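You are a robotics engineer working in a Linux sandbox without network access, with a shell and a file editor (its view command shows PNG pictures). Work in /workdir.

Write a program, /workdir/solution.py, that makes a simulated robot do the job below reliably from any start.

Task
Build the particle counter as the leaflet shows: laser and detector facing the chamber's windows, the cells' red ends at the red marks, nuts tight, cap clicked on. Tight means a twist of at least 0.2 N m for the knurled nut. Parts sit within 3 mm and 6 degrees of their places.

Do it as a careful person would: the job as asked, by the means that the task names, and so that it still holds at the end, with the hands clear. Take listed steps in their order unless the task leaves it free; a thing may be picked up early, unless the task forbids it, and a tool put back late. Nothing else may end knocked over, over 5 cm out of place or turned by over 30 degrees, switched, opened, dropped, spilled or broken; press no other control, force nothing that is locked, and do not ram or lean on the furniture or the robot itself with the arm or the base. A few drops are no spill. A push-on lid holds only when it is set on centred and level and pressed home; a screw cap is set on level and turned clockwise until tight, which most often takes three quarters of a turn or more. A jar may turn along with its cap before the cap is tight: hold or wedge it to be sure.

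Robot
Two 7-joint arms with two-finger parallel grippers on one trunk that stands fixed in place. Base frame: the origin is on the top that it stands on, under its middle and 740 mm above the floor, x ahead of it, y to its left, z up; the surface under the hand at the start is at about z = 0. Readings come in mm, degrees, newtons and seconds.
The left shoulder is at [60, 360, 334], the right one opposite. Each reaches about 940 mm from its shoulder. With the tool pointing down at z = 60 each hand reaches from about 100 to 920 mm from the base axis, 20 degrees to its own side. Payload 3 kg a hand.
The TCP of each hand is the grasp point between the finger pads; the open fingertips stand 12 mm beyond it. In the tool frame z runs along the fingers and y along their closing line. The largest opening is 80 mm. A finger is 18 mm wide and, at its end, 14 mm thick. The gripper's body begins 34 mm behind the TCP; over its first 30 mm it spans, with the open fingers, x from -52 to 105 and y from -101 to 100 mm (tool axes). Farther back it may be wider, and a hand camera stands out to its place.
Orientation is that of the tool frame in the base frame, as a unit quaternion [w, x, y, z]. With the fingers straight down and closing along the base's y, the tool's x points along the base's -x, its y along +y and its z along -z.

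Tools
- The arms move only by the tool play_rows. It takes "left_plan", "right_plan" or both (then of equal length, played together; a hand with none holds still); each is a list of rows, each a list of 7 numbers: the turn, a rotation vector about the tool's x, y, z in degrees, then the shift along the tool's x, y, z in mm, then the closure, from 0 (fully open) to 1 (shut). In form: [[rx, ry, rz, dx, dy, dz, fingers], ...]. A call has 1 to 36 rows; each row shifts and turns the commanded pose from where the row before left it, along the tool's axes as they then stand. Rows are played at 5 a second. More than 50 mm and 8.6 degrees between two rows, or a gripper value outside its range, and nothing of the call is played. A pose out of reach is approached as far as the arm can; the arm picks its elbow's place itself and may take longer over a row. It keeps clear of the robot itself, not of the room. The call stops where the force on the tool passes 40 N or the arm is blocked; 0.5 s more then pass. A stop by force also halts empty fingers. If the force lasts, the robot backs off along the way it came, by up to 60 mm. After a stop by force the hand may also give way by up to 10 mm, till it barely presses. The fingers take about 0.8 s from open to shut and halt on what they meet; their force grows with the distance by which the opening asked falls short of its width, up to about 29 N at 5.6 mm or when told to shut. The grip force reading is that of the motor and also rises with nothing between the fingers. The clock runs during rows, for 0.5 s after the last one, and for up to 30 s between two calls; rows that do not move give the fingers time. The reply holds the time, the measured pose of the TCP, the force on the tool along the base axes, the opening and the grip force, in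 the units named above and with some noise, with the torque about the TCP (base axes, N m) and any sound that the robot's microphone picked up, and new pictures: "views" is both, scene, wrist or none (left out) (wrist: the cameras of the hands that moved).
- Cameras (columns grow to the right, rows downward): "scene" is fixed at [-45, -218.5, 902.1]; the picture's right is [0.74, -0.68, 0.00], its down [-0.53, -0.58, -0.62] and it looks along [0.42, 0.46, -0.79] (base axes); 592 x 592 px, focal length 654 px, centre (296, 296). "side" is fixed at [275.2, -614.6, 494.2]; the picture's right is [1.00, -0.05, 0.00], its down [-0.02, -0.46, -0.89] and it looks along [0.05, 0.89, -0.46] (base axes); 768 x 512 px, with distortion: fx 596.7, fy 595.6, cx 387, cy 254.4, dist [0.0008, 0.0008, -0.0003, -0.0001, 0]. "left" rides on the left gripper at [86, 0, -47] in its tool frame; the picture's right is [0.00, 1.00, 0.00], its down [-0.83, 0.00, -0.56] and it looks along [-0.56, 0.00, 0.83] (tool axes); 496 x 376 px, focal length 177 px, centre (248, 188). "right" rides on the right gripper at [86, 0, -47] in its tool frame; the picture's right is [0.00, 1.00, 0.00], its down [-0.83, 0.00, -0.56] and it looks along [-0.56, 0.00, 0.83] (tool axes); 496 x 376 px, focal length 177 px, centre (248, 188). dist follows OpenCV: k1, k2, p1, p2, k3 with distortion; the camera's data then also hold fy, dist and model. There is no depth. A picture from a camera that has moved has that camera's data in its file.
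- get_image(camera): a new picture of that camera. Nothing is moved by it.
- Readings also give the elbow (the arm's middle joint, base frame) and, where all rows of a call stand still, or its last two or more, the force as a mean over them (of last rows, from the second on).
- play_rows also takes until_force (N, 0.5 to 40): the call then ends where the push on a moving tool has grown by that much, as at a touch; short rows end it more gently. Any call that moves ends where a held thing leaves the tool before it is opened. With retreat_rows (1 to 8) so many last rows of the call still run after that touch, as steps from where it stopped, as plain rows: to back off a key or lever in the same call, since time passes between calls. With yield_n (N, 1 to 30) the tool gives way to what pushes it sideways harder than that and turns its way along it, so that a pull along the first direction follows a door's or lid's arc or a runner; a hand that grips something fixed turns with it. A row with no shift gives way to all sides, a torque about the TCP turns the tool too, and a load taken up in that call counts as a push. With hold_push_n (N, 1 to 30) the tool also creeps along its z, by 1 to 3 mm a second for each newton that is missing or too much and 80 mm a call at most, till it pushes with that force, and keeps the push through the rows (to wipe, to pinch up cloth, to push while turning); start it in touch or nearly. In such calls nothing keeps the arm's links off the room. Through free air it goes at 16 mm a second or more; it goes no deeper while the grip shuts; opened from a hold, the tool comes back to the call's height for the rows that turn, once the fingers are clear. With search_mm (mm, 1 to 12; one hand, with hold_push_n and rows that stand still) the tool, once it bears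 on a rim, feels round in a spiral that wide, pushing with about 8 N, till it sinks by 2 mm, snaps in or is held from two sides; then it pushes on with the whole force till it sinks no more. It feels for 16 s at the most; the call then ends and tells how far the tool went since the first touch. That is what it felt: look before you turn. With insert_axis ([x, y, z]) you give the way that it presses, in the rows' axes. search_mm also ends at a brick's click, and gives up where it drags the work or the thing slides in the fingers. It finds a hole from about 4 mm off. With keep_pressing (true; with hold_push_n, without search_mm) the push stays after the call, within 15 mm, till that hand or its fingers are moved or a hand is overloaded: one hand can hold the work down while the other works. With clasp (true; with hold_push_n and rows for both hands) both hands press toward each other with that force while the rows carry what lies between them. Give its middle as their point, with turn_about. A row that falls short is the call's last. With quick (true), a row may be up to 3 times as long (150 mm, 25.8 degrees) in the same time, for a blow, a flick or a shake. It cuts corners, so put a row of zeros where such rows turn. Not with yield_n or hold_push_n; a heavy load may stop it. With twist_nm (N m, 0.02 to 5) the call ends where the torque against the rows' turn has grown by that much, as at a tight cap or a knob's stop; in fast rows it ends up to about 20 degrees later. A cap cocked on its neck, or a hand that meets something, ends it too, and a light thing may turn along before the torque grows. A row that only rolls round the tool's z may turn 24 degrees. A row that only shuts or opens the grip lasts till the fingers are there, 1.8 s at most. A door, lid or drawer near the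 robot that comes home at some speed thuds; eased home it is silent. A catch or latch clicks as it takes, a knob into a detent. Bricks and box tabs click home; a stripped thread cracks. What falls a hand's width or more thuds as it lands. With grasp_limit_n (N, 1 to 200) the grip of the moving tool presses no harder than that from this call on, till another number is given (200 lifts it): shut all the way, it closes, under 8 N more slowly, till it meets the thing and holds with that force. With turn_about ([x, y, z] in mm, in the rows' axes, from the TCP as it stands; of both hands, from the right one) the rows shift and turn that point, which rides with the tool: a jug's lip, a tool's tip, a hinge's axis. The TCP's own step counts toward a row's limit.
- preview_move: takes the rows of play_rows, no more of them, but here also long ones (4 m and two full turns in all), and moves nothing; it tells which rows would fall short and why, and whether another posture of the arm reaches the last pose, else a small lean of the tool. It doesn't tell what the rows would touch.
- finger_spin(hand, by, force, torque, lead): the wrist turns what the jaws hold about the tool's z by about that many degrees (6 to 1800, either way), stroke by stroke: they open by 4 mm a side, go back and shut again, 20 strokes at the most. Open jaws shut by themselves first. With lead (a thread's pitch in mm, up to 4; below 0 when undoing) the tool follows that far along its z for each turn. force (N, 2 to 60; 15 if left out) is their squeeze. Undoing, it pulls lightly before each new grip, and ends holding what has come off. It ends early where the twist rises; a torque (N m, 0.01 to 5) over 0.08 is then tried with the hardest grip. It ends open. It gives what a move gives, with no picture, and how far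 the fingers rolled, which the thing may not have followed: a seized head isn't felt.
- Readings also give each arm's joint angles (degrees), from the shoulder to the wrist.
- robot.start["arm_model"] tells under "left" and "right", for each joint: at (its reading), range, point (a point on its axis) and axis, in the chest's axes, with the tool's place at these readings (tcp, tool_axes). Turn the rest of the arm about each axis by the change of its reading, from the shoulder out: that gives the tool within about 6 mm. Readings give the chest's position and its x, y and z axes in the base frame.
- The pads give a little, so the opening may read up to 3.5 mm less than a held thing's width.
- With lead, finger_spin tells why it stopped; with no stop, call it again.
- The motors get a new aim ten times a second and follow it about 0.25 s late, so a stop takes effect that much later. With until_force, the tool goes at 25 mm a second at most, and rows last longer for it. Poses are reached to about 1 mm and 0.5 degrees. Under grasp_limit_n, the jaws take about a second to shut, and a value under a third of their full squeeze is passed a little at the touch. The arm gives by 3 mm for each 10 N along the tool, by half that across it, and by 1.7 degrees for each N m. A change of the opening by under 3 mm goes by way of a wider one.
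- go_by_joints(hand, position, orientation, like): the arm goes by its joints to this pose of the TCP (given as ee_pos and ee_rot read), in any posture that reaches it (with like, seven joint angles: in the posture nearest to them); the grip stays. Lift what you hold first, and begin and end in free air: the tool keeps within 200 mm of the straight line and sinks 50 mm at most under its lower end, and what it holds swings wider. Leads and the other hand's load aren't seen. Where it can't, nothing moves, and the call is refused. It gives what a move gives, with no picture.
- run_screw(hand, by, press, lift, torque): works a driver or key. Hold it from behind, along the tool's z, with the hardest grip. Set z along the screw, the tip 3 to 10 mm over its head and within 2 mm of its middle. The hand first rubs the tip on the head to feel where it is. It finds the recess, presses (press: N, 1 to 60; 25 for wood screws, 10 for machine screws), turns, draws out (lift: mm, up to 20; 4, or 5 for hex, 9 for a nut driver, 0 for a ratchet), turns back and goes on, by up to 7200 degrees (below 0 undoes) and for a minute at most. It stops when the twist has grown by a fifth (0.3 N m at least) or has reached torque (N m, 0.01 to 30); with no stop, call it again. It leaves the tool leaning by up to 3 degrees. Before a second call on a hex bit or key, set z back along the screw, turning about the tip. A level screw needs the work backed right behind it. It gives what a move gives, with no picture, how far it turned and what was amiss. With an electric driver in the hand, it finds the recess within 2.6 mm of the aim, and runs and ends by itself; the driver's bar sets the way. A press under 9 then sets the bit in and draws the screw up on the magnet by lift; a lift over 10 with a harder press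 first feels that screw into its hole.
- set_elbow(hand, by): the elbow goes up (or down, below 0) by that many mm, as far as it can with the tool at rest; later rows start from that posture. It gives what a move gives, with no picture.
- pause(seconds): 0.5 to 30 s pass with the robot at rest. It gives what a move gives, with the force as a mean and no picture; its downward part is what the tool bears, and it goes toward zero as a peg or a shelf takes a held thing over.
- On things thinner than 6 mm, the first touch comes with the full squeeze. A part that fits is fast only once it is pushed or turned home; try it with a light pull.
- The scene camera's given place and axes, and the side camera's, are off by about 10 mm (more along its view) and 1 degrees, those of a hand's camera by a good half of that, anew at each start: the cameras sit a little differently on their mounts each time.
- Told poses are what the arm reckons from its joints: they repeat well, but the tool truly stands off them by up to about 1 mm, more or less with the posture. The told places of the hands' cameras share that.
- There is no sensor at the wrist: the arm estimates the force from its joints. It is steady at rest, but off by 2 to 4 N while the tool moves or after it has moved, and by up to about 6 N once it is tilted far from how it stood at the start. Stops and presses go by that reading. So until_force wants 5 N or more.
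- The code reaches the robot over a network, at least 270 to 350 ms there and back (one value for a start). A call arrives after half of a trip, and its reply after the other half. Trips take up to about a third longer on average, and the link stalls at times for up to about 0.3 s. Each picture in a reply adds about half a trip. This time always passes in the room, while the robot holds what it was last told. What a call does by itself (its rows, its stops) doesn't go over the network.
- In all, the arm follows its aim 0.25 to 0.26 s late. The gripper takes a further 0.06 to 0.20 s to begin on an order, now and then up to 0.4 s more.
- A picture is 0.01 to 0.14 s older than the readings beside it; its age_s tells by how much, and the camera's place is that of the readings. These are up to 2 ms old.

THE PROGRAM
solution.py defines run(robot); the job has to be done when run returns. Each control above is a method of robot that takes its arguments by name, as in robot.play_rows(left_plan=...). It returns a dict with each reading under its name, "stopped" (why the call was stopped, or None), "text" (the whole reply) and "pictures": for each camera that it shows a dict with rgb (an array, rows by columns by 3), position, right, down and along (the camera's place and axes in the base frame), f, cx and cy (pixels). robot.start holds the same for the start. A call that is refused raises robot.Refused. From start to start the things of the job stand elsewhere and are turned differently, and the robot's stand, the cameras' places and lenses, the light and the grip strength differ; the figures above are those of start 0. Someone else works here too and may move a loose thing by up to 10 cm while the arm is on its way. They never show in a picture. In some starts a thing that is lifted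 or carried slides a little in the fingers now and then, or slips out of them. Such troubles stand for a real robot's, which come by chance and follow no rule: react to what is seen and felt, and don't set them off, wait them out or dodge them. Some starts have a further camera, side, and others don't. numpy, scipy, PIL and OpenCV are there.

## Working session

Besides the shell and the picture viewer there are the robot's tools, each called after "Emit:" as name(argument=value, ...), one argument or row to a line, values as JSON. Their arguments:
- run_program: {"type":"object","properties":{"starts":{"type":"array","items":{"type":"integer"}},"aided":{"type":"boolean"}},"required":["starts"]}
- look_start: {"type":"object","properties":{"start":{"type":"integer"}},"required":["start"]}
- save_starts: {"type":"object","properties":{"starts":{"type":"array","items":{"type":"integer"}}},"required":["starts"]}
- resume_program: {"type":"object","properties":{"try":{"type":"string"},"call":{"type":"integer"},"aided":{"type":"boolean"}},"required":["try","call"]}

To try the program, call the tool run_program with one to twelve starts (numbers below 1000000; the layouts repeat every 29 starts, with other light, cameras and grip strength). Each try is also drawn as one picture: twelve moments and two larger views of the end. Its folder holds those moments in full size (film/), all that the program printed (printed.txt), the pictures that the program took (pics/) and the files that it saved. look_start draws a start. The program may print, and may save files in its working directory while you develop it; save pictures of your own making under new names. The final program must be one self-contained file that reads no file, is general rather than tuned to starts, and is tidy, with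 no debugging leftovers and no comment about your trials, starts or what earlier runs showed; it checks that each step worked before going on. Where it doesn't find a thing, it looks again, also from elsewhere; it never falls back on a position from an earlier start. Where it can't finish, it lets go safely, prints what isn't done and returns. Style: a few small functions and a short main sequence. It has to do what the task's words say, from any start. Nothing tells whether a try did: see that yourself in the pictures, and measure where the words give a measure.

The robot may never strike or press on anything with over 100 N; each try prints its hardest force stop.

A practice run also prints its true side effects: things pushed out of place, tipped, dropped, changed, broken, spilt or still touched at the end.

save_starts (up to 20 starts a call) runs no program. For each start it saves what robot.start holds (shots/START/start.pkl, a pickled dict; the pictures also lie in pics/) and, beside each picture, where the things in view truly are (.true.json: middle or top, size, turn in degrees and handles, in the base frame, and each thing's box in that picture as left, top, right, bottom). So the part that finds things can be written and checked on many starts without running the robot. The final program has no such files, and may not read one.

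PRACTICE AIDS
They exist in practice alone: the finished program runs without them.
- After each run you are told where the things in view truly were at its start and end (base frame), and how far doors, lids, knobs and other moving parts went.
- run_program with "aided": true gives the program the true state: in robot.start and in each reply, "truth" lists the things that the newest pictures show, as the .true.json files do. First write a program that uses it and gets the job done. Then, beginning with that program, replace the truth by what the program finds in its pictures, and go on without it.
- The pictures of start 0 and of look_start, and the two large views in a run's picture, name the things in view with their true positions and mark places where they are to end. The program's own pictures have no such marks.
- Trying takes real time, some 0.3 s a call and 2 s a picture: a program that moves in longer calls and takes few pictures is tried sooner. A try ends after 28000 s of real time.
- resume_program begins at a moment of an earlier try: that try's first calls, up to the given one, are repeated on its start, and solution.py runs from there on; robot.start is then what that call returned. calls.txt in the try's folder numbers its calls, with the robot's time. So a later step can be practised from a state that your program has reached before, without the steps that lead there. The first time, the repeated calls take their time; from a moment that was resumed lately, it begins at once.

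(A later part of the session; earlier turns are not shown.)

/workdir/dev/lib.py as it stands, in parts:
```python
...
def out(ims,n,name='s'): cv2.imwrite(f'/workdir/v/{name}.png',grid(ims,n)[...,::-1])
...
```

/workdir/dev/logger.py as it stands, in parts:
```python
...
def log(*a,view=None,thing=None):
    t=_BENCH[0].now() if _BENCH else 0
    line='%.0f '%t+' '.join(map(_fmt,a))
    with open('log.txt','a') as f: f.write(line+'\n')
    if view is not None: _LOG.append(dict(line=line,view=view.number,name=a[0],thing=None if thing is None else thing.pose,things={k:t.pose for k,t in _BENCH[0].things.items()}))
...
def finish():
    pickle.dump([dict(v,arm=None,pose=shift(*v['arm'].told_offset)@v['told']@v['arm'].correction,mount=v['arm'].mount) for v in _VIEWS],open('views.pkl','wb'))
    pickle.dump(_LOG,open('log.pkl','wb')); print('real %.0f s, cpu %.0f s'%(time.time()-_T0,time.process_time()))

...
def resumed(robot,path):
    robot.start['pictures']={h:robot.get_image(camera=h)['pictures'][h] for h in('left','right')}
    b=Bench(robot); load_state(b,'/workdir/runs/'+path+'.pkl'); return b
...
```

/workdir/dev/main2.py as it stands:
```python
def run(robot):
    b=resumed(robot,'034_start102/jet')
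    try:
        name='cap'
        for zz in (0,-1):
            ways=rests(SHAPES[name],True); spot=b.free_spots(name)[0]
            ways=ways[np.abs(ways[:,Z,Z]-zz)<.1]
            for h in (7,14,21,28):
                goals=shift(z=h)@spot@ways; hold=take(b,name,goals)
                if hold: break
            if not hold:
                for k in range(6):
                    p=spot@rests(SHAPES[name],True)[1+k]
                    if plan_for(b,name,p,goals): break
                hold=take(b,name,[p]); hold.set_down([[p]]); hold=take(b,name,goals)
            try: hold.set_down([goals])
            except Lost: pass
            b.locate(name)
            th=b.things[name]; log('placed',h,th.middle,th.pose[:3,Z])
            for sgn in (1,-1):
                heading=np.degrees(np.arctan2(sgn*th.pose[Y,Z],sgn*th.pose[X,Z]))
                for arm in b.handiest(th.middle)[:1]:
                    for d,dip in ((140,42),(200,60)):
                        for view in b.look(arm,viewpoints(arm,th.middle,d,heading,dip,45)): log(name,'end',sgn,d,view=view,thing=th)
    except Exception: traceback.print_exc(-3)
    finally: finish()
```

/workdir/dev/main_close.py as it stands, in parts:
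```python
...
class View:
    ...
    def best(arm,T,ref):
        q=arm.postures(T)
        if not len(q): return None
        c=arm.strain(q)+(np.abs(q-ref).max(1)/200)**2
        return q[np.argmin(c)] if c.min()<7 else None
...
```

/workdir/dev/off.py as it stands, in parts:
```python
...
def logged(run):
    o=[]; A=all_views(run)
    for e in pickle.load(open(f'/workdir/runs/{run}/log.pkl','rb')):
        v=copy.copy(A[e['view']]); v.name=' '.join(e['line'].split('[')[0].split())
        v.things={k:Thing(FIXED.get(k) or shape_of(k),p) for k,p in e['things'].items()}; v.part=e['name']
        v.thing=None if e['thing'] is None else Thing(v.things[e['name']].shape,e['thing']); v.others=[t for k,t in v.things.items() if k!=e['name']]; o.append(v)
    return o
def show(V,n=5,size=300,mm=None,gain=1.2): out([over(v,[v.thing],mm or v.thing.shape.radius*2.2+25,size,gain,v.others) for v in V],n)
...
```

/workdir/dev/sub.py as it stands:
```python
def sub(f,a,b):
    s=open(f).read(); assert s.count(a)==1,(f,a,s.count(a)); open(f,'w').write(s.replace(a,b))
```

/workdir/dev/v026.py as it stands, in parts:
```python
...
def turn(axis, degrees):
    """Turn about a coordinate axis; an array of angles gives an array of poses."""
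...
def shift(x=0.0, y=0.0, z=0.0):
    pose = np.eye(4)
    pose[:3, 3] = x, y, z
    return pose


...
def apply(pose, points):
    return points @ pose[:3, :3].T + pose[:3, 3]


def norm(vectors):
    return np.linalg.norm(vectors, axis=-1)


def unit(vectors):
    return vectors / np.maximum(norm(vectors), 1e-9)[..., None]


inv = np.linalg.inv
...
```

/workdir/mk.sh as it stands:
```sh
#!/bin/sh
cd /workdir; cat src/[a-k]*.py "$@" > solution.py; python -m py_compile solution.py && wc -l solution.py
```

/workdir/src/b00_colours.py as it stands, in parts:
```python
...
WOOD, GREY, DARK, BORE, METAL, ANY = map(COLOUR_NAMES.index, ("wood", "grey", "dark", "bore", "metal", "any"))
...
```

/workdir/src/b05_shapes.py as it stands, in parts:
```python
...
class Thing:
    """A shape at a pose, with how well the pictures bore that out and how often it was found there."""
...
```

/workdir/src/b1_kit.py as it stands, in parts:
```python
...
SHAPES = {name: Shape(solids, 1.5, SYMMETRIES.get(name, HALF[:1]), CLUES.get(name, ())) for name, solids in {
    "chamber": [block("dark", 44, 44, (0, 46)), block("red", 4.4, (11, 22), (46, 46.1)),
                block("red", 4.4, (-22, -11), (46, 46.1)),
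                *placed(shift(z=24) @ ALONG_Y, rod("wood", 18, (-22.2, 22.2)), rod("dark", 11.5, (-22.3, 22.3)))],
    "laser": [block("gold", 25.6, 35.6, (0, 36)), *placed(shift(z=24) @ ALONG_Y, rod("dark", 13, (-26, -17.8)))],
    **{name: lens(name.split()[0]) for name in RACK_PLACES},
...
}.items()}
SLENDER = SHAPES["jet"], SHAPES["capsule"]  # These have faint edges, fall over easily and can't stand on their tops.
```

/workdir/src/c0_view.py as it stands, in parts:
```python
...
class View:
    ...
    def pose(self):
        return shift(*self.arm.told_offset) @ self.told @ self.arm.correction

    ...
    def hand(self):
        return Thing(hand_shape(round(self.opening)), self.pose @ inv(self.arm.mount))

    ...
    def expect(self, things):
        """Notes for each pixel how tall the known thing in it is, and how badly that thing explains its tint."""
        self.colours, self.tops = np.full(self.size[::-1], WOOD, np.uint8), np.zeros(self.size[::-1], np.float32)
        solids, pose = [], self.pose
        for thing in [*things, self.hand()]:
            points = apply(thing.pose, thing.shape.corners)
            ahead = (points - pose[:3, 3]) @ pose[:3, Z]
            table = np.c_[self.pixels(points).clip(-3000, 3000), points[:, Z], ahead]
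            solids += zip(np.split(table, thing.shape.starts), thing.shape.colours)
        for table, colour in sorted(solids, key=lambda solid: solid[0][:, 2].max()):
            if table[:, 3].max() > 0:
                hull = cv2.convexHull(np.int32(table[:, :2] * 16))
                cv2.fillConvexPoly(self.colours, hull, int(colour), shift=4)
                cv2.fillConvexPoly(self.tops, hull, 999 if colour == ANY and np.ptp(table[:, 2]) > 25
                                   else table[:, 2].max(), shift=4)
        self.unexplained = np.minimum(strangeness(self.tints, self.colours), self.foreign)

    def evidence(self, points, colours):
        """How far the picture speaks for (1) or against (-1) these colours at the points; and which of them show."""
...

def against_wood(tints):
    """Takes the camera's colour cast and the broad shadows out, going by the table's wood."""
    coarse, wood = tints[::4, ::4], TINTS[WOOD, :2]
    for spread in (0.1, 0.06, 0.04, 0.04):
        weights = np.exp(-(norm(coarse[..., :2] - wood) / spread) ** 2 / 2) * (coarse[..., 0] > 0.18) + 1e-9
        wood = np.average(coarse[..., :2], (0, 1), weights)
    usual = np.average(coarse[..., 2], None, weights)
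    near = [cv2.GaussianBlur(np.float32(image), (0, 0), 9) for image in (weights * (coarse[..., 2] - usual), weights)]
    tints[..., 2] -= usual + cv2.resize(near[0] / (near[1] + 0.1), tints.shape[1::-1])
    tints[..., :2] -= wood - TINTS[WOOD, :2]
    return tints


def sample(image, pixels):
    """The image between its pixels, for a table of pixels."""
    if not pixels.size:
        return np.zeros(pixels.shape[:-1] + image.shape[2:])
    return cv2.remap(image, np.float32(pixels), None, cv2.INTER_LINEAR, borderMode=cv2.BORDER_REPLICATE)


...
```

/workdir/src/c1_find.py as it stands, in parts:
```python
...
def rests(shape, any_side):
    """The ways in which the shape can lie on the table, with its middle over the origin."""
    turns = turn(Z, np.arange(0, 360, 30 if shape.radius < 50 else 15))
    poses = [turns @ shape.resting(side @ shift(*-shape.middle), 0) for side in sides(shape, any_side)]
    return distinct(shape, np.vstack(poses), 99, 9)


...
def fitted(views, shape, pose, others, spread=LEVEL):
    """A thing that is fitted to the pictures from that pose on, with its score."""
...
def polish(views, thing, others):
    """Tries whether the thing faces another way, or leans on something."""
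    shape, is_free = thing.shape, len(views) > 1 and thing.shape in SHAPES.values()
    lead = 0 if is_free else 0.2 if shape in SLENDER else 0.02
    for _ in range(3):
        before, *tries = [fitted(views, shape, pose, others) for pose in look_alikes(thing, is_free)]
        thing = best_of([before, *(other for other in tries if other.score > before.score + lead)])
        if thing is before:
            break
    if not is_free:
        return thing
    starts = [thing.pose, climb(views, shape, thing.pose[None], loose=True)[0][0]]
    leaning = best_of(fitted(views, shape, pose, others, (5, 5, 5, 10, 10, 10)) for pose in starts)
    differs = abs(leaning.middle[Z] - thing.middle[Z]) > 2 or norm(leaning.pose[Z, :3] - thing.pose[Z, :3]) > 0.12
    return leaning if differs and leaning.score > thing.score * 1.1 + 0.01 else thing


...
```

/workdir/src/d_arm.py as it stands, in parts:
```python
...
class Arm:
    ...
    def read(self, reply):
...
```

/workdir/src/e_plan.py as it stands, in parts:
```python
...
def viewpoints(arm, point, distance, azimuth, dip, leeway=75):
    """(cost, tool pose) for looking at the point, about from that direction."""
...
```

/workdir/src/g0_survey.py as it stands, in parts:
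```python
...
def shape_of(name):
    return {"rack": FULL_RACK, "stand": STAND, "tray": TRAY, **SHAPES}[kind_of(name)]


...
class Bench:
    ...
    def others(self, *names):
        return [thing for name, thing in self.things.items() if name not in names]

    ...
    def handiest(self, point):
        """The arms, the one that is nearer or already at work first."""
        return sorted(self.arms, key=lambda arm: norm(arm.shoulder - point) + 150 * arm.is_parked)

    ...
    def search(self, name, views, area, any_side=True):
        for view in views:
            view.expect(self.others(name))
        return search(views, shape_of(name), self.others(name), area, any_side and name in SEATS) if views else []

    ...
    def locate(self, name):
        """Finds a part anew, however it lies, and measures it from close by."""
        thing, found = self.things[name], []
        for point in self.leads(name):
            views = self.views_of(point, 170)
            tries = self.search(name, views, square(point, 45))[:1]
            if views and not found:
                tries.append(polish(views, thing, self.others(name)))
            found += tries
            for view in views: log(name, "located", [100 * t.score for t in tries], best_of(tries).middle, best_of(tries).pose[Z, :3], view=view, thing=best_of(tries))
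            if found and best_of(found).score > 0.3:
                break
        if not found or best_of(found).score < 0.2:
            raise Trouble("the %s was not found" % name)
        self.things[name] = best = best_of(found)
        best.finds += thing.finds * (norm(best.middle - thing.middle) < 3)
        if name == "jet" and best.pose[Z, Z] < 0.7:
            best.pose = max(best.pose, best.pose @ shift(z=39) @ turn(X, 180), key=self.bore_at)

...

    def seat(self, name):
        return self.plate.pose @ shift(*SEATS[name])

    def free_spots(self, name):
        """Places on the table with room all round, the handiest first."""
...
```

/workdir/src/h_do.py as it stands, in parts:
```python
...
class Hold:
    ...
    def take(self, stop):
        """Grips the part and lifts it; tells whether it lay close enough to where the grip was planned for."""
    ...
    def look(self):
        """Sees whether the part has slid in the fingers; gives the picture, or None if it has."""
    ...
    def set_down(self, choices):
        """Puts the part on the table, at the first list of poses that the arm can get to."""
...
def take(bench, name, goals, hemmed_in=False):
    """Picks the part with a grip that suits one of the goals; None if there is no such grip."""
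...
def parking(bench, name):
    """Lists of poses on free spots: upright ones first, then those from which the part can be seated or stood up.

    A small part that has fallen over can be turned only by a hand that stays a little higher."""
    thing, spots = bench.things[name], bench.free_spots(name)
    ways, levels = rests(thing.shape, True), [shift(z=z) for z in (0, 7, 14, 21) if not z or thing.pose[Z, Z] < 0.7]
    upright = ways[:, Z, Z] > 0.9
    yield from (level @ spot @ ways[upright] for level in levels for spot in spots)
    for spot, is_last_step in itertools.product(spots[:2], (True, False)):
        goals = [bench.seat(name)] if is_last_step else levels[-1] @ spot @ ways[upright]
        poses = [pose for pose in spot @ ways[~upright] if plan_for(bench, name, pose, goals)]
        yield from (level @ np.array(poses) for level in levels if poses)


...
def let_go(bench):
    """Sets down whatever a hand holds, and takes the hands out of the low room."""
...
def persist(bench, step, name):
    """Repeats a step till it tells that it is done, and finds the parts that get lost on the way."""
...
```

```bash
cd /workdir && sed -i 's/except Lost: pass/except Trouble: let_go(b)/' dev/main2.py && ./mk.sh dev/logger.py dev/main2.py
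```

```text
1948 solution.py
```

Emit:
resume_program(
  try="034_start102",
  call=224,
)

```text
start 102: the program ran to its end; ended at 681 s after 66 calls; force stops 0; side effects: none; picture: runs/038_start102/film.png
truly, at the start (base frame, mm): focusing lens middle [345.0, 397.0, 31.0], turned -89.0 degrees; aperture plate middle [346.0, 343.0, 31.0], turned -89.0 degrees; shaping lens middle [347.0, 289.0, 31.0], turned -89.0 degrees; beam stop middle [345.0, 424.0, 31.0], turned -89.0 degrees; collecting lens middle [346.0, 316.0, 31.0], turned -89.0 degrees; detector plate middle [346.0, 370.0, 31.0], turned -89.0 degrees; laser module middle [160.0, -87.0, 18.0], turned -93.0 degrees; scattering chamber middle [137.0, 164.0, 23.0], turned 113.0 degrees; sheath sleeve middle [238.0, 244.0, 12.0], turned -108.0 degrees; sample jet middle [390.0, 27.0, 28.0], turned 20.0 degrees; exhaust capsule middle [463.0, 355.0, 28.0], turned 33.0 degrees; air pump middle [412.0, -222.0, 22.0], turned 2.0 degrees; battery cell middle [339.0, -319.0, 9.0], turned -116.0 degrees; battery cell middle [283.0, -215.0, 16.0], turned 90.0 degrees; spacer sleeve middle [344.0, -151.0, 7.0], turned 108.0 degrees; spacer sleeve middle [447.0, 242.0, 7.0], turned -68.0 degrees
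truly, at the end (base frame, mm): focusing lens middle [420.0, 128.0, 29.0], turned -89.0 degrees; aperture plate middle [420.0, 106.0, 29.0], turned -89.0 degrees; shaping lens middle [420.0, 84.0, 29.0], turned -90.0 degrees; beam stop middle [420.0, -6.0, 29.0], turned -89.0 degrees; collecting lens middle [420.0, -32.0, 29.0], turned -90.0 degrees; detector plate middle [420.0, -62.0, 29.0], turned -90.0 degrees; laser module middle [420.0, 164.0, 26.0], turned -90.0 degrees; scattering chamber middle [420.0, 39.0, 31.0], turned 90.0 degrees; sheath sleeve middle [420.0, 39.0, 54.0], turned -123.0 degrees; sample jet middle [420.0, 39.0, 71.0], turned 50.0 degrees; exhaust capsule middle [463.0, 355.0, 28.0], turned 33.0 degrees; air pump middle [412.0, -222.0, 22.0], turned 2.0 degrees; battery cell middle [339.0, -319.0, 9.0], turned -116.0 degrees; battery cell middle [283.0, -215.0, 16.0], turned 90.0 degrees; spacer sleeve middle [344.0, -151.0, 7.0], turned 108.0 degrees; spacer sleeve middle [449.0, 239.0, 7.0], turned -64.0 degrees
real 103 s, cpu 22 s
```

```bash
cd /workdir && cat runs/038_start102/log.txt | uniq | cut -c1-120 | tail -40;  rm -f v/s.png; cat > dev/t51.py <<'EOF'
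exec(open('/workdir/dev/off.py').read())
V=logged(sys.argv[1])
W=[v for v in V if v.part==sys.argv[2] and (len(sys.argv)<4 or re.search(sys.argv[3],v.name))][:15]
show(W,5,280)
EOF
sed -i '1a import re' dev/t51.py; python dev/t51.py 038_start102 cap "end|located"
```

```text
515 cap no plan
515 cap plan right 1.75 3.97 15.46
536 cap seen 0.65 [-0.1 -0.5 -0.0 0.0 -0.0 -0.2]
540 cap right down None [-0.4 0.8 -0.6 0.1 -0.2 -0.2] slant -0.82
541 cap shut -0.80 [-0.7 0.8 -0.7 0.1 -0.0 -0.0] [-2.5 -2.0 -0.6]
543 cap lifted None -0.80
551 cap in hand 0.35 0.43 0.49 [-0.8 0.0 -0.7 0.0 -9.2 -0.0]
551 cap SLID
578 cap located [66.4 -4.8] [414.1 266.2 6.9] [-0.0 1.0 -0.0]
578 placed 14 [414.1 266.2 6.9] [1.0 -0.1 -0.0]
583 cap end 1 140
587 cap end 1 200
594 cap end -1 140
596 cap end -1 200
596 cap no plan
596 cap plan right 2.01 4.31 12.46
614 cap seen 0.68 [-0.2 0.0 0.0 0.0 1.5 -0.0]
618 cap right down None [0.1 -0.1 1.1 0.1 0.2 0.1] slant -0.91
619 cap shut -1.10 [0.1 -0.0 0.8 0.1 0.2 0.1] [-2.5 -1.1 0.9]
621 cap lifted None -1.10
630 cap in hand 0.41 0.47 0.52 [-0.0 0.0 1.0 0.0 9.8 0.0]
630 cap SLID
632 cap in hand 0.51 0.52 0.52 [0.3 -0.0 -0.2 -0.0 -0.2 -0.0]
      > head pan, tilt: [-1.0, 64.1]
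637 cap lowered None [-0.1 0.1 -4.0] [-1.7 -0.8 1.3] 
642 cap seen -0.26 [0.0 0.0 0.0 0.0 0.0 0.0]
664 cap located [63.7 -27.4] [441.8 253.5 6.9] [0.0 1.0 -0.0]
664 placed 28 [441.8 253.5 6.9] [0.7 -0.7 -0.0]
668 cap end 1 140
672 cap end 1 200
678 cap end -1 140
681 cap end -1 200
```

View /workdir/v/s.png

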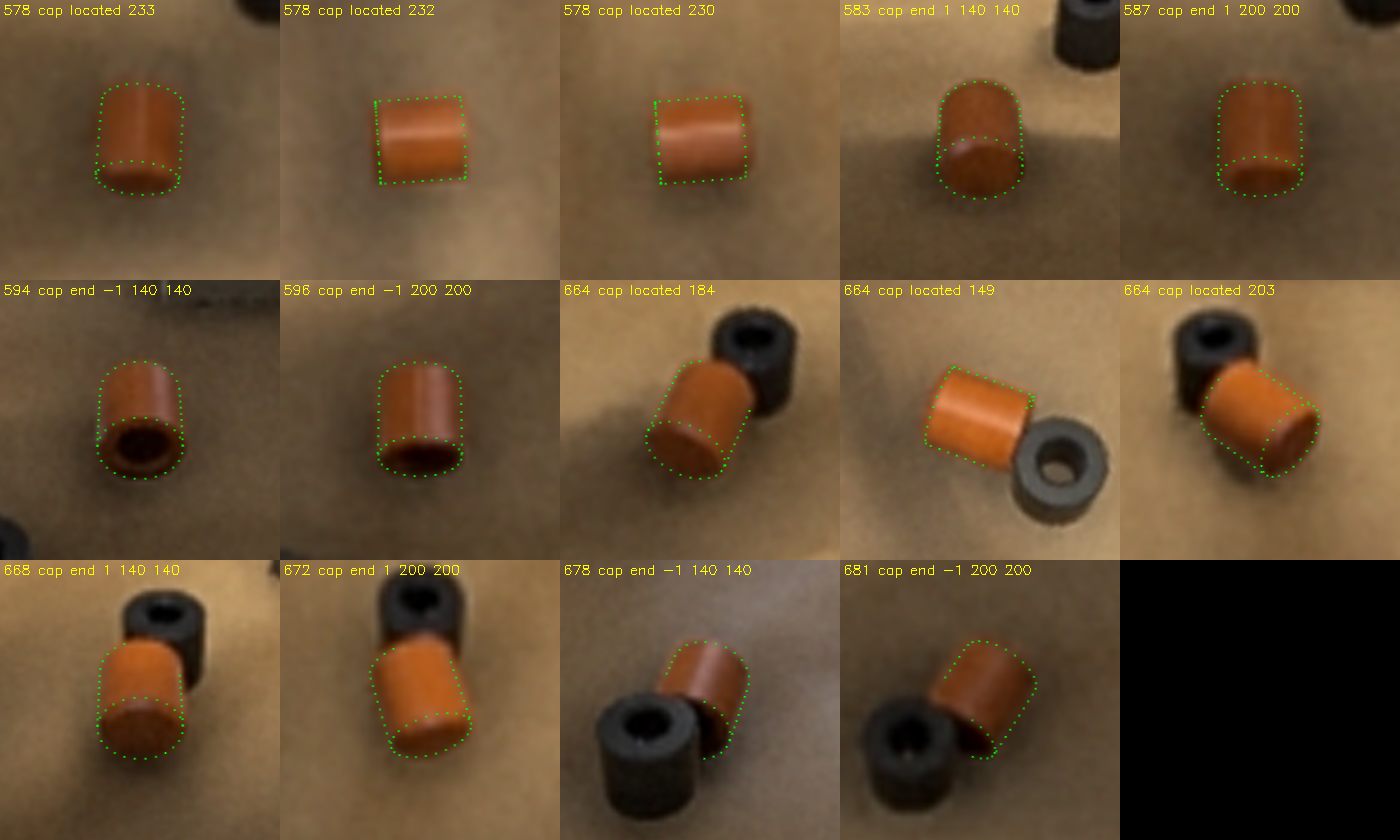

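```bash
cd /workdir && cat src/b05_shapes.py
```

```text
# ---------------------------------------------------------------- shapes

FACETS = 24


def block(colour, x, y, z):
    """A box; each extent is a range, or a width about zero."""
    (x0, x1), (y0, y1) = (e if np.ndim(e) else (-e / 2, e / 2) for e in (x, y))
    return np.array([[(x0, y0, h), (x1, y0, h), (x1, y1, h), (x0, y1, h)] for h in z], float), colour


def rod(colour, width, z):
    """A round bar along z; two widths make a cone."""
    angle = np.arange(FACETS) * 2 * np.pi / FACETS
    return np.array([np.c_[np.cos(angle) * w / 2, np.sin(angle) * w / 2, np.full(FACETS, h)]
                     for w, h in zip(np.resize(width, 2), z)]), colour


def placed(pose, *solids):
    return [(apply(pose, rings), colour) for rings, colour in solids]


def wall(colour, length, inner, z, thickness=2.5, bevel=2.2):
    """A wall along x whose inner face, at y = inner, leans back toward the top."""
    rings, _ = block(colour, length, (inner, inner + thickness), z)
    rings[1, :2, Y] += bevel
    return rings, colour


def socket(colour, x, y, z, thickness=2.5, bevel=2.2):
    """Four walls round an opening."""
    return [solid for k, (a, b) in enumerate([(x, y), (y, x)] * 2)
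            for solid in placed(turn(Z, 90 * k), wall(colour, a + 2 * thickness, b / 2, z, thickness, bevel))]


class Shape:
    """Convex solids, with their planes and with points along their edges and on their skin."""

    def __init__(self, solids, spacing=1.5, symmetries=np.eye(4)[None], clues=()):
        self.symmetries = symmetries
        planes, edges, patches = [], [], []
        for number, ((low, high), _) in enumerate(solids):
            low2, high2 = np.roll(low, -1, 0), np.roll(high, -1, 0)
            sides = unit(np.cross(low2 - low, high - low))
            up = np.tile(unit(high.mean(0) - low.mean(0)), (len(low), 1))
            normals, anchors = np.vstack([sides, -up[0], up[0]]), np.vstack([low, low[0], high[0]])
            planes.append(np.resize(np.c_[normals, -(normals * anchors).sum(1)], (FACETS + 2, 4)))
            edges += [np.stack(e, 1) for e in ((low, low2, sides, -up), (high, high2, sides, up),
                                               (low, high, sides, np.roll(sides, 1, 0)))]
            for a, b, c, normal in ((low, low2, high, sides), (high, low2, high2, sides),
                                    (low, low2, 0 * low + low.mean(0), -up), (high, high2, 0 * low + high.mean(0), up)):
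                patches.append(np.c_[a, b, c, normal, np.full(len(low), number)])
        self.planes = np.array(planes)
        self.colours = np.array([COLOUR_NAMES.index(colour) for _, colour in solids])
        self.balls = np.array([[*r.mean((0, 1)), norm(r - r.mean((0, 1))).max()] for r, _ in solids])
        self.corners = np.vstack([rings.reshape(-1, 3) for rings, _ in solids])
        self.starts = np.cumsum([rings.size // 3 for rings, _ in solids])[:-1]
        self.middle = (self.corners.min(0) + self.corners.max(0)) / 2
        self.radius = norm(self.corners - self.middle).max()
        self.sample_edges(np.vstack(edges), spacing)
        self.sample_skin(np.vstack(patches), spacing)
        self.clues = [(COLOUR_NAMES[np.bincount(self.skin_colours).argmax()], self.middle, self.radius), *clues]

    def sample_edges(self, edges, spacing):
        counts = (norm(edges[:, 1] - edges[:, 0]) / spacing).round().astype(int)
        start, end, *faces = np.repeat(edges, counts, 0).transpose(1, 0, 2)
        share = np.concatenate([(np.arange(n) + 0.5) / n for n in counts if n])
        points = start + (end - start) * share[:, None]
        free = self.depth_of(points) < 0.05
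        self.edge_points, self.edge_ways = points[free], unit(end - start)[free]
        self.edge_faces = np.array(faces)[:, free]

    def sample_skin(self, patches, spacing):
        """Spreads points over the skin in random order; rare colours get more than their share of the telling ones."""
        random, (a, b, c, normals) = np.random.default_rng(0), np.split(patches[:, :12], 4, 1)
        area = np.cumsum(norm(np.cross(b - a, c - a)) / 2)
        k = np.searchsorted(area, np.arange(0, area[-1], spacing ** 2 / 2))
        points = (np.stack([a[k], b[k], c[k]], 1) * random.dirichlet((1, 1, 1), len(k))[..., None]).sum(1)
        free = self.depth_of(points + 0.02 * normals[k]) < 0
        points, normals, colours = points[free], normals[k][free], self.colours[patches[k, 12].astype(int)][free]
        order = random.permutation(len(points))[:2000]
        self.skin, self.skin_normals, self.skin_colours = points[order], normals[order], colours[order]
        self.telling = points[np.argsort(random.random(len(points)) * np.sqrt(np.bincount(colours))[colours])[:300]]
        self.points = np.vstack([self.edge_points, points[::8]])

    def nearest(self, pose, like):
        """Of the poses that look like the first, the one that is turned most like the second."""
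        return pose @ self.symmetries[(self.symmetries[:, :3, :3] * (inv(pose) @ like)[:3, :3]).sum((1, 2)).argmax()]

    def angle_between(self, a, b):
        """The least turn that makes one pose look like the other."""
        return gap(self.nearest(a, b), b)[1]

    def resting(self, pose, level):
        """The pose, lowered or raised till the shape touches that level."""
        return shift(z=level - apply(pose, self.corners)[:, Z].min()) @ pose

    def depth_of(self, points):
        """How deep the points lie inside."""
        return np.max([-(points @ p[:, :3].T + p[:, 3]).max(1) for p in self.planes], 0)

    def hits(self, origin, rays):
        """Ray numbers, distances, solids and normals of all meetings with the unit rays."""
        offsets = self.balls[:, :3] - origin
        ray, solid = np.nonzero((offsets ** 2).sum(1) - (rays @ offsets.T) ** 2 < self.balls[:, 3] ** 2)
        slope = np.einsum("npk,nk->np", self.planes[solid, :, :3], rays[ray])
        reach = -(self.planes @ np.r_[origin, 1])[solid] / np.where(slope == 0, 1e-12, slope)
        entries = np.where(slope < 0, reach, -1e9)
        entry = entries.max(1)
        met = (entry > 0) & (entry < np.where(slope >= 0, reach, 1e9).min(1))
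        return ray[met], entry[met], solid[met], self.planes[solid, entries.argmax(1), :3][met]


class Thing:
    """A shape at a pose, with how well the pictures bore that out and how often it was found there."""

    def __init__(self, shape, pose):
        self.shape, self.pose, self.score, self.finds = shape, pose, 1.0, 1

    @property
    def middle(self):
        return apply(self.pose, self.shape.middle)


def cast(things, origin, rays):
    """Distance, owner, colour and normal of what each ray meets first; owner -1 is the table."""
    with np.errstate(divide="ignore"):
        depth = np.where(rays[:, Z] < 0, -origin[Z] / rays[:, Z], 1e5)
    owner, colour, normal = np.full(len(rays), -1), np.full(len(rays), WOOD), np.tile([0, 0, 1.0], (len(rays), 1))
    for number, thing in enumerate(things):
        offset, turned = thing.middle - origin, thing.pose[:3, :3]
        near = np.flatnonzero(offset @ offset - (rays @ offset) ** 2 < thing.shape.radius ** 2)
        if len(near):
            ray, distance, solid, facing = thing.shape.hits((origin - thing.pose[:3, 3]) @ turned, rays[near] @ turned)
            order = np.argsort(-distance)
            order = order[distance[order] < depth[near[ray[order]]]]
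            k = near[ray[order]]
            depth[k], owner[k] = distance[order], number
            colour[k], normal[k] = thing.shape.colours[solid[order]], facing[order] @ turned.T
    return depth, owner, colour, normal
```

```bash
cd /workdir && cat > dev/t54.py <<'EOF'
exec(open('/workdir/dev/off.py').read())
for run in ('038_start102','035_start104'):
 for v in logged(run):
  if v.part=='cap' and ('end' in v.name or run[2]=='5'):
    v.expect(v.others); th=v.thing; eye=apply(inv(th.pose),v.pose[:3,3]); z=14 if eye[2]>7 else 0
    face=np.mgrid[-1:2,-1:2,z:z+.5].reshape(3,-1).T; e,s=v.evidence(apply(th.pose,face),BORE); print(v.name,int(norm(eye)),e.max().round(2),s.all())
EOF
python dev/t54.py
```

```text
583 cap end 1 140 134 0.17 True
587 cap end 1 200 196 0.53 True
594 cap end -1 140 145 1.0 False
596 cap end -1 200 203 1.0 True
668 cap end 1 140 135 -0.03 True
672 cap end 1 200 196 1.0 True
678 cap end -1 140 145 -1.0 False
681 cap end -1 200 203 1.0 False
573 cap seen -0.27 150 -0.72 True
593 cap located 196 -0.4 True
593 cap located 154 -0.62 True
593 cap located 201 -0.41 True
```

```bash
cd /workdir && rm -f v/s.png; cat > dev/t55.py <<'EOF'
exec(open('/workdir/dev/off.py').read())
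o=[]
for v in logged('038_start102'):
  if v.name[:3] in ('594','681'):
    v.expect(v.others); o+=[v.raw,cv2.cvtColor(np.uint8(np.sqrt(v.tops.clip(0,300))*14.7),cv2.COLOR_GRAY2RGB)]
out(o,2)
EOF
python dev/t55.py
```

```text
(no output)
```

View /workdir/v/s.png

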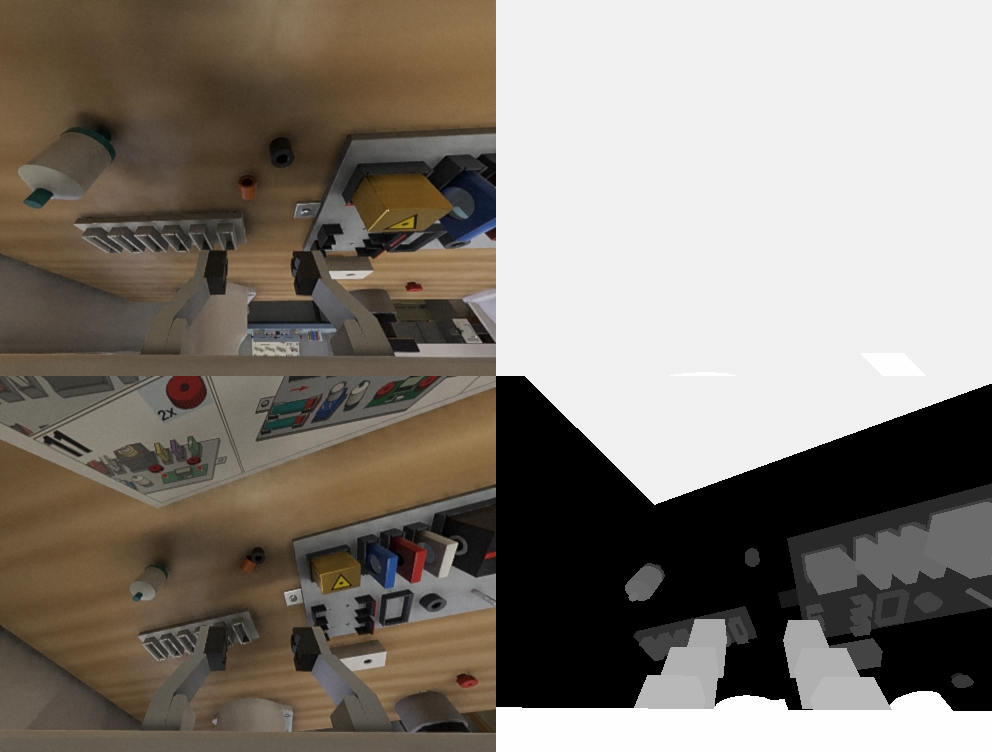

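```bash
cd /workdir && cat > /tmp/e5.py <<'EOF'
exec(open('/workdir/dev/sub.py').read())
sub('src/c0_view.py','''        solids, pose = [], self.pose
        for thing in [*things, self.hand()]:
            points = apply(thing.pose, thing.shape.corners)
            ahead = (points - pose[:3, 3]) @ pose[:3, Z]
            table = np.c_[self.pixels(points).clip(-3000, 3000), points[:, Z], ahead]
            solids += zip(np.split(table, thing.shape.starts), thing.shape.colours)
        for table, colour in sorted(solids, key=lambda solid: solid[0][:, 2].max()):
            if table[:, 3].max() > 0:
                hull = cv2.convexHull(np.int32(table[:, :2] * 16))
                cv2.fillConvexPoly(self.colours, hull, int(colour), shift=4)
                cv2.fillConvexPoly(self.tops, hull, 999 if colour == ANY and np.ptp(table[:, 2]) > 25
                                   else table[:, 2].max(), shift=4)
''','''        solids, pose = [], self.pose
        for thing in [*things, self.hand()]:
            solids += zip(np.split(apply(thing.pose, thing.shape.corners), thing.shape.starts), thing.shape.colours)
        for points, colour in sorted(solids, key=lambda solid: solid[0][:, Z].max()):
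            pixels = self.pixels(cut_off(points, (points - pose[:3, 3]) @ pose[:3, Z] - 5), pose)
            if len(pixels):
                hull, is_unknown = cv2.convexHull(np.int32(pixels * 16)), colour == ANY and np.ptp(points[:, Z]) > 25
                cv2.fillConvexPoly(self.colours, hull, int(colour), shift=4)
                cv2.fillConvexPoly(self.tops, hull, 999 if is_unknown else points[:, Z].max(), shift=4)
''')
sub('src/c0_view.py','''def against_wood(tints):''','''def cut_off(points, heights):
    """Points that span as much of a convex solid as lies above a plane, from its corners and their heights over it."""
    above = heights > 0
    if above.all():
        return points
    share = heights[above, None] / (heights[above, None] - heights[~above])
    crossings = points[above, None] + share[..., None] * (points[~above] - points[above, None])
    return np.vstack([points[above], crossings.reshape(-1, 3)])


def against_wood(tints):''')
sub('src/c1_find.py','lead = 0 if is_free else','lead = -1 if is_free else')
EOF
python /tmp/e5.py; rm -f v/s.png; python dev/t55.py; cat > dev/t54.py <<'EOF'
exec(open('/workdir/dev/off.py').read())
for run in ('038_start102','035_start104'):
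 for v in logged(run):
  if v.part=='cap' and ('end' in v.name or run[2]=='5'):
    t0=time.process_time(); v.expect(v.others); t0=time.process_time()-t0; th=v.thing; eye=apply(inv(th.pose),v.pose[:3,3]); z=14 if eye[2]>7 else 0
    face=np.mgrid[-1:2,-1:2,z:z+.5].reshape(3,-1).T; e,s=v.evidence(apply(th.pose,face),DARK); print(v.name,int(norm(eye)),e.max().round(2),e.mean().round(2),s.all(),sample(v.tints,v.pixels(apply(th.pose,face))[None]).mean((0,1)).round(2),round(t0,3))
EOF
python dev/t54.py
```

```text
583 cap end 1 140 134 -0.72 -0.74 True [ 1.14  0.13 -0.38] 0.049
587 cap end 1 200 196 -0.68 -0.72 True [ 1.15  0.1  -0.41] 0.037
594 cap end -1 140 145 -0.9 -0.98 True [ 0.77 -0.25 -0.85] 0.043
596 cap end -1 200 203 -1.0 -1.0 True [ 0.91 -0.38 -0.9 ] 0.038
668 cap end 1 140 135 -0.28 -0.5 True [ 0.99  0.09 -0.42] 0.037
672 cap end 1 200 196 -0.7 -0.71 True [ 1.08  0.08 -0.37] 0.042
678 cap end -1 140 145 0.0 0.0 False [ 0.   -0.01 -0.21] 0.041
681 cap end -1 200 203 0.0 -0.32 False [ 0.4  -0.11 -0.75] 0.04
573 cap seen -0.27 150 -0.95 -0.96 True [ 0.38  0.05 -0.11] 0.044
593 cap located 196 -0.73 -0.74 True [ 1.19  0.18 -0.01] 0.042
593 cap located 154 -0.44 -0.47 True [ 0.92  0.06 -0.03] 0.04
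593 cap located 201 -0.67 -0.72 True [ 1.12  0.14 -0.04] 0.038
```

View /workdir/v/s.png

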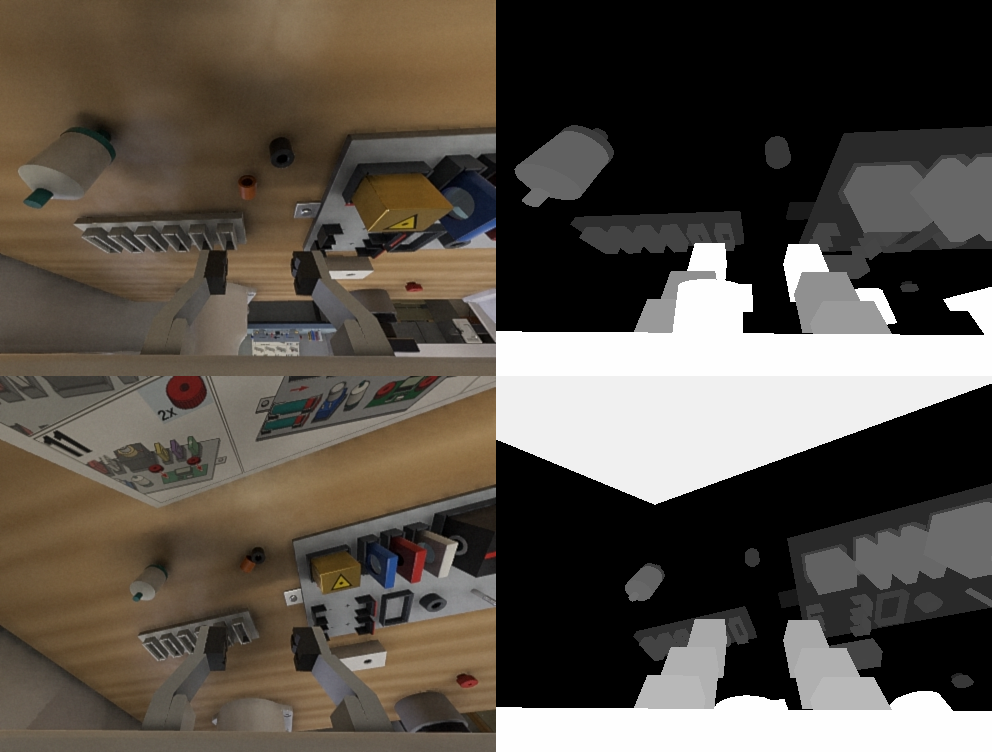

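```bash
cd /workdir && rm -f v/s.png; cat > dev/t54.py <<'EOF'
exec(open('/workdir/dev/off.py').read())
W=[]
for run,part in (('038_start102','cap'),('035_start104','cap'),('034_start100','jet'),('029_start71','jet')):
 for v in logged(run):
  if v.part==part and 'hand' not in v.name:
    th=v.thing; eye=apply(inv(th.pose),v.pose[:3,3]); L=14 if part=='cap' else 39.6; z=L if eye[2]>L/2 else 0
    if abs(unit(eye-(0,0,z))[2])<.55 or norm(eye)>190: continue
    v.expect(v.others); r=5.5 if part=='cap' else 2.8
    ring=(turn(Z,np.arange(0,360,30))@np.r_[r,0,z,1])[:,:3]; face=np.mgrid[-1:2,-1:2,z:z+.5].reshape(3,-1).T
    f=lambda P:sample(v.tints,v.pixels(apply(th.pose,P))[None])[0,:,2]
    v.name='%d %s'%(len(W),v.name); W.append(v); print(v.name,int(norm(eye)),z,'contrast %.2f'%(np.median(f(ring))-np.median(f(face))),'dots %.2f'%v.evidence(apply(th.pose,face),BORE)[0].max())
show(W[:18],6,230,40,1.4)
EOF
python dev/t54.py
```

```text
0 583 cap end 1 140 134 0 contrast 0.04 dots 0.17
1 594 cap end -1 140 145 14 contrast 0.41 dots 1.00
2 614 cap seen 0.68 115 0 contrast 0.04 dots -0.45
3 642 cap seen -0.26 169 0 contrast 0.01 dots -1.00
4 664 cap located 180 0 contrast 0.09 dots 0.65
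5 668 cap end 1 140 135 0 contrast -0.01 dots -0.03
6 678 cap end -1 140 145 14 contrast -0.40 dots -1.00
7 573 cap seen -0.27 150 14 contrast 0.02 dots -0.72
8 593 cap located 154 0 contrast -0.01 dots -0.62
9 181 jet end -0.44 True 172 39.6 contrast 0.11 dots -0.44
10 598 jet seen 0.71 141 39.6 contrast 0.52 dots 1.00
11 622 jet seen 0.40 178 39.6 contrast 0.10 dots 1.00
12 201 jet seen 0.71 154 39.6 contrast 0.03 dots -0.58
13 208 jet seen 0.70 155 39.6 contrast 0.05 dots -0.42
14 227 jet seen 0.77 154 39.6 contrast 0.01 dots -0.48
```

View /workdir/v/s.png

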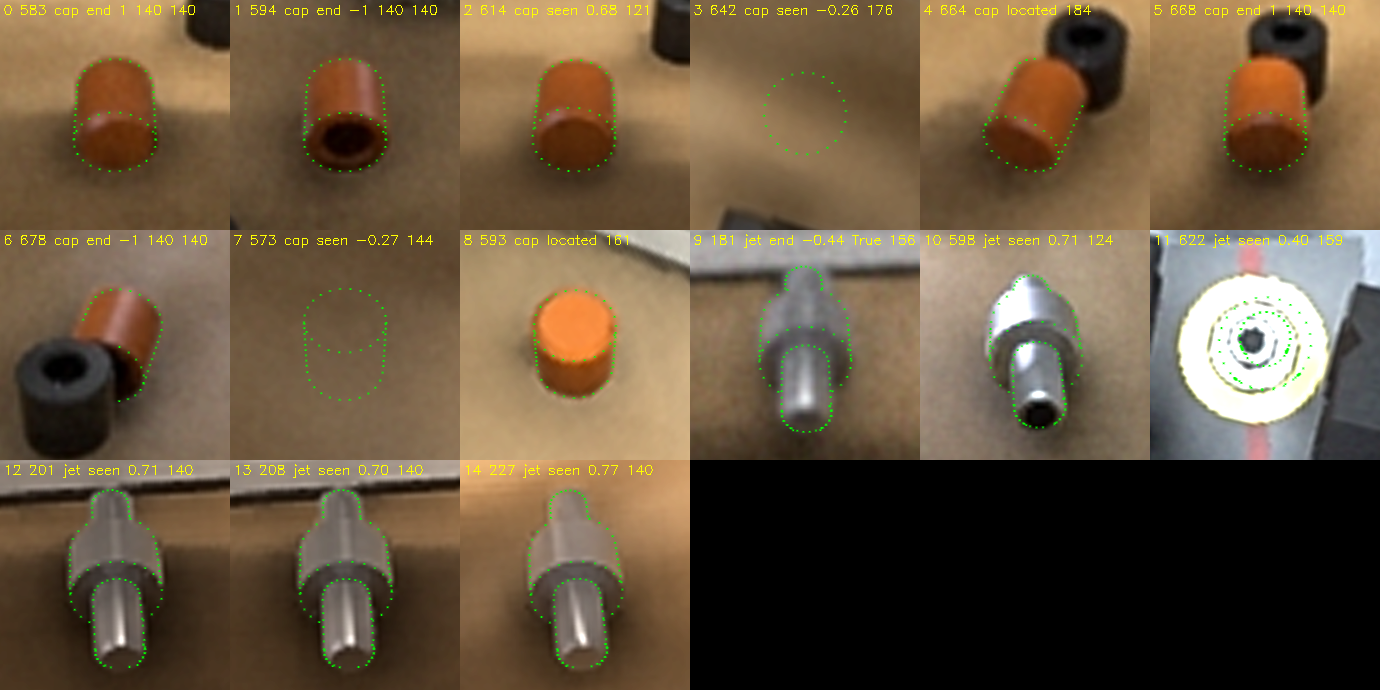

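```bash
cd /workdir && python - <<'EOF'
exec(open('/workdir/dev/sub.py').read())
s=open('src/g0_survey.py').read()
a=s.index('        if name == "jet" and best.pose'); b=s.index('    def seat(self')
s=s[:a]+'''        if name == "cap" or name == "jet" and best.pose[Z, Z] < 0.7:
            flipped = best.pose @ shift(*2 * best.shape.middle) @ turn(X, 180)
            best.pose = max(best.pose, flipped, key=lambda pose: self.bore_at(name, pose))

    def bore_at(self, name, pose):
        """How plainly a close look shows a dark hole where a part with that pose has its bore; 0 if it can't be had."""
        (mouth, radius), others = BORES[name], self.others(name)
        rings = (mouth @ turn(Z, np.arange(0, 360, 30)) @ np.array([[shift(radius)], [shift(1)]]))[..., :3, 3]
        (x, y, up), place = (pose @ mouth)[:3, Z], (pose @ mouth)[:3, 3]
        heading, dip, leeway = np.degrees(np.arctan2(-y, -x)), 42 + 25 * up, 45 if up < 0.7 else 180
        for arm in self.handiest(place) if up > -0.7 else ():
            for view in self.look(arm, viewpoints(arm, place, 140, heading, dip, leeway)):
                view.expect(others)
                points = apply(fitted([view], SHAPES[name], pose, others).pose, rings)
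                rim, hole = np.median(sample(view.tints, view.pixels(points))[..., 2], 1)
                log(name, "end", rim - hole, view.evidence(points, WOOD)[1].all(), view=view, thing=Thing(SHAPES[name], pose))
                if view.evidence(points, WOOD)[1].all():
                    return rim - hole - 0.2
        return 0

'''+s[b:]
open('src/g0_survey.py','w').write(s)
sub('src/b1_kit.py','''SLENDER = ''','''BORES = {"jet": (shift(z=39.6), 2.8), "cap": (turn(X, 180), 5.5)}  # The mouth, and the radius of its rim.
SLENDER = ''')
sub('src/h_do.py','for z in (0, 7, 14, 21) if not z','for z in (0, 6, 12, 20) if not z')
EOF
cat > dev/main2.py <<'EOF'
def run(robot):
    b=resumed(robot,'034_start102/jet')
    try:
        for name in ('cap','cell 1','cell 2','spacer 1'):
            if name[:2]!='ce':
                ways=rests(shape_of(name),True); spot=b.free_spots(name)[0]
                ways=ways[np.abs(ways[:,Z,Z])<.1]
                for h in (7,14,21,28):
                    goals=shift(z=h)@spot@ways; hold=take(b,name,goals)
                    if hold: break
                try: hold.set_down([goals])
                except Trouble: let_go(b)
                b.locate(name); log('PLACED')
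            persist(b,install,name)
    except Exception: traceback.print_exc(-3)
    finally: finish()
EOF
./mk.sh dev/logger.py dev/main2.py
```

```text
1950 solution.py
```

Emit:
resume_program(
  try="034_start102",
  call=224,
)

```text
start 102: the program ran to its end; ended at 1073 s after 214 calls; force stops 0; side effects: none; picture: runs/039_start102/film.png
truly, at the start (base frame, mm): focusing lens middle [345.0, 397.0, 31.0], turned -89.0 degrees; aperture plate middle [346.0, 343.0, 31.0], turned -89.0 degrees; shaping lens middle [347.0, 289.0, 31.0], turned -89.0 degrees; beam stop middle [345.0, 424.0, 31.0], turned -89.0 degrees; collecting lens middle [346.0, 316.0, 31.0], turned -89.0 degrees; detector plate middle [346.0, 370.0, 31.0], turned -89.0 degrees; laser module middle [160.0, -87.0, 18.0], turned -93.0 degrees; scattering chamber middle [137.0, 164.0, 23.0], turned 113.0 degrees; sheath sleeve middle [238.0, 244.0, 12.0], turned -108.0 degrees; sample jet middle [390.0, 27.0, 28.0], turned 20.0 degrees; exhaust capsule middle [463.0, 355.0, 28.0], turned 33.0 degrees; air pump middle [412.0, -222.0, 22.0], turned 2.0 degrees; battery cell middle [339.0, -319.0, 9.0], turned -116.0 degrees; battery cell middle [283.0, -215.0, 16.0], turned 90.0 degrees; spacer sleeve middle [344.0, -151.0, 7.0], turned 108.0 degrees; spacer sleeve middle [447.0, 242.0, 7.0], turned -68.0 degrees
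truly, at the end (base frame, mm): focusing lens middle [420.0, 128.0, 29.0], turned -89.0 degrees; aperture plate middle [420.0, 106.0, 29.0], turned -89.0 degrees; shaping lens middle [420.0, 84.0, 29.0], turned -90.0 degrees; beam stop middle [420.0, -6.0, 29.0], turned -89.0 degrees; collecting lens middle [420.0, -32.0, 29.0], turned -90.0 degrees; detector plate middle [420.0, -62.0, 29.0], turned -90.0 degrees; laser module middle [420.0, 164.0, 26.0], turned -90.0 degrees; scattering chamber middle [420.0, 39.0, 31.0], turned 90.0 degrees; sheath sleeve middle [420.0, 39.0, 54.0], turned -123.0 degrees; sample jet middle [421.0, 40.0, 71.0], turned 50.0 degrees; exhaust capsule middle [463.0, 355.0, 28.0], turned 33.0 degrees; air pump middle [412.0, -222.0, 22.0], turned 2.0 degrees; battery cell middle [346.0, 156.0, 17.0], turned -90.0 degrees; battery cell middle [309.0, 157.0, 17.0], turned -90.0 degrees; spacer sleeve middle [327.0, -2.0, 15.0], turned -97.0 degrees; display board middle [575.0, -184.0, 7.0], turned 66.0 degrees
real 389 s, cpu 119 s
```

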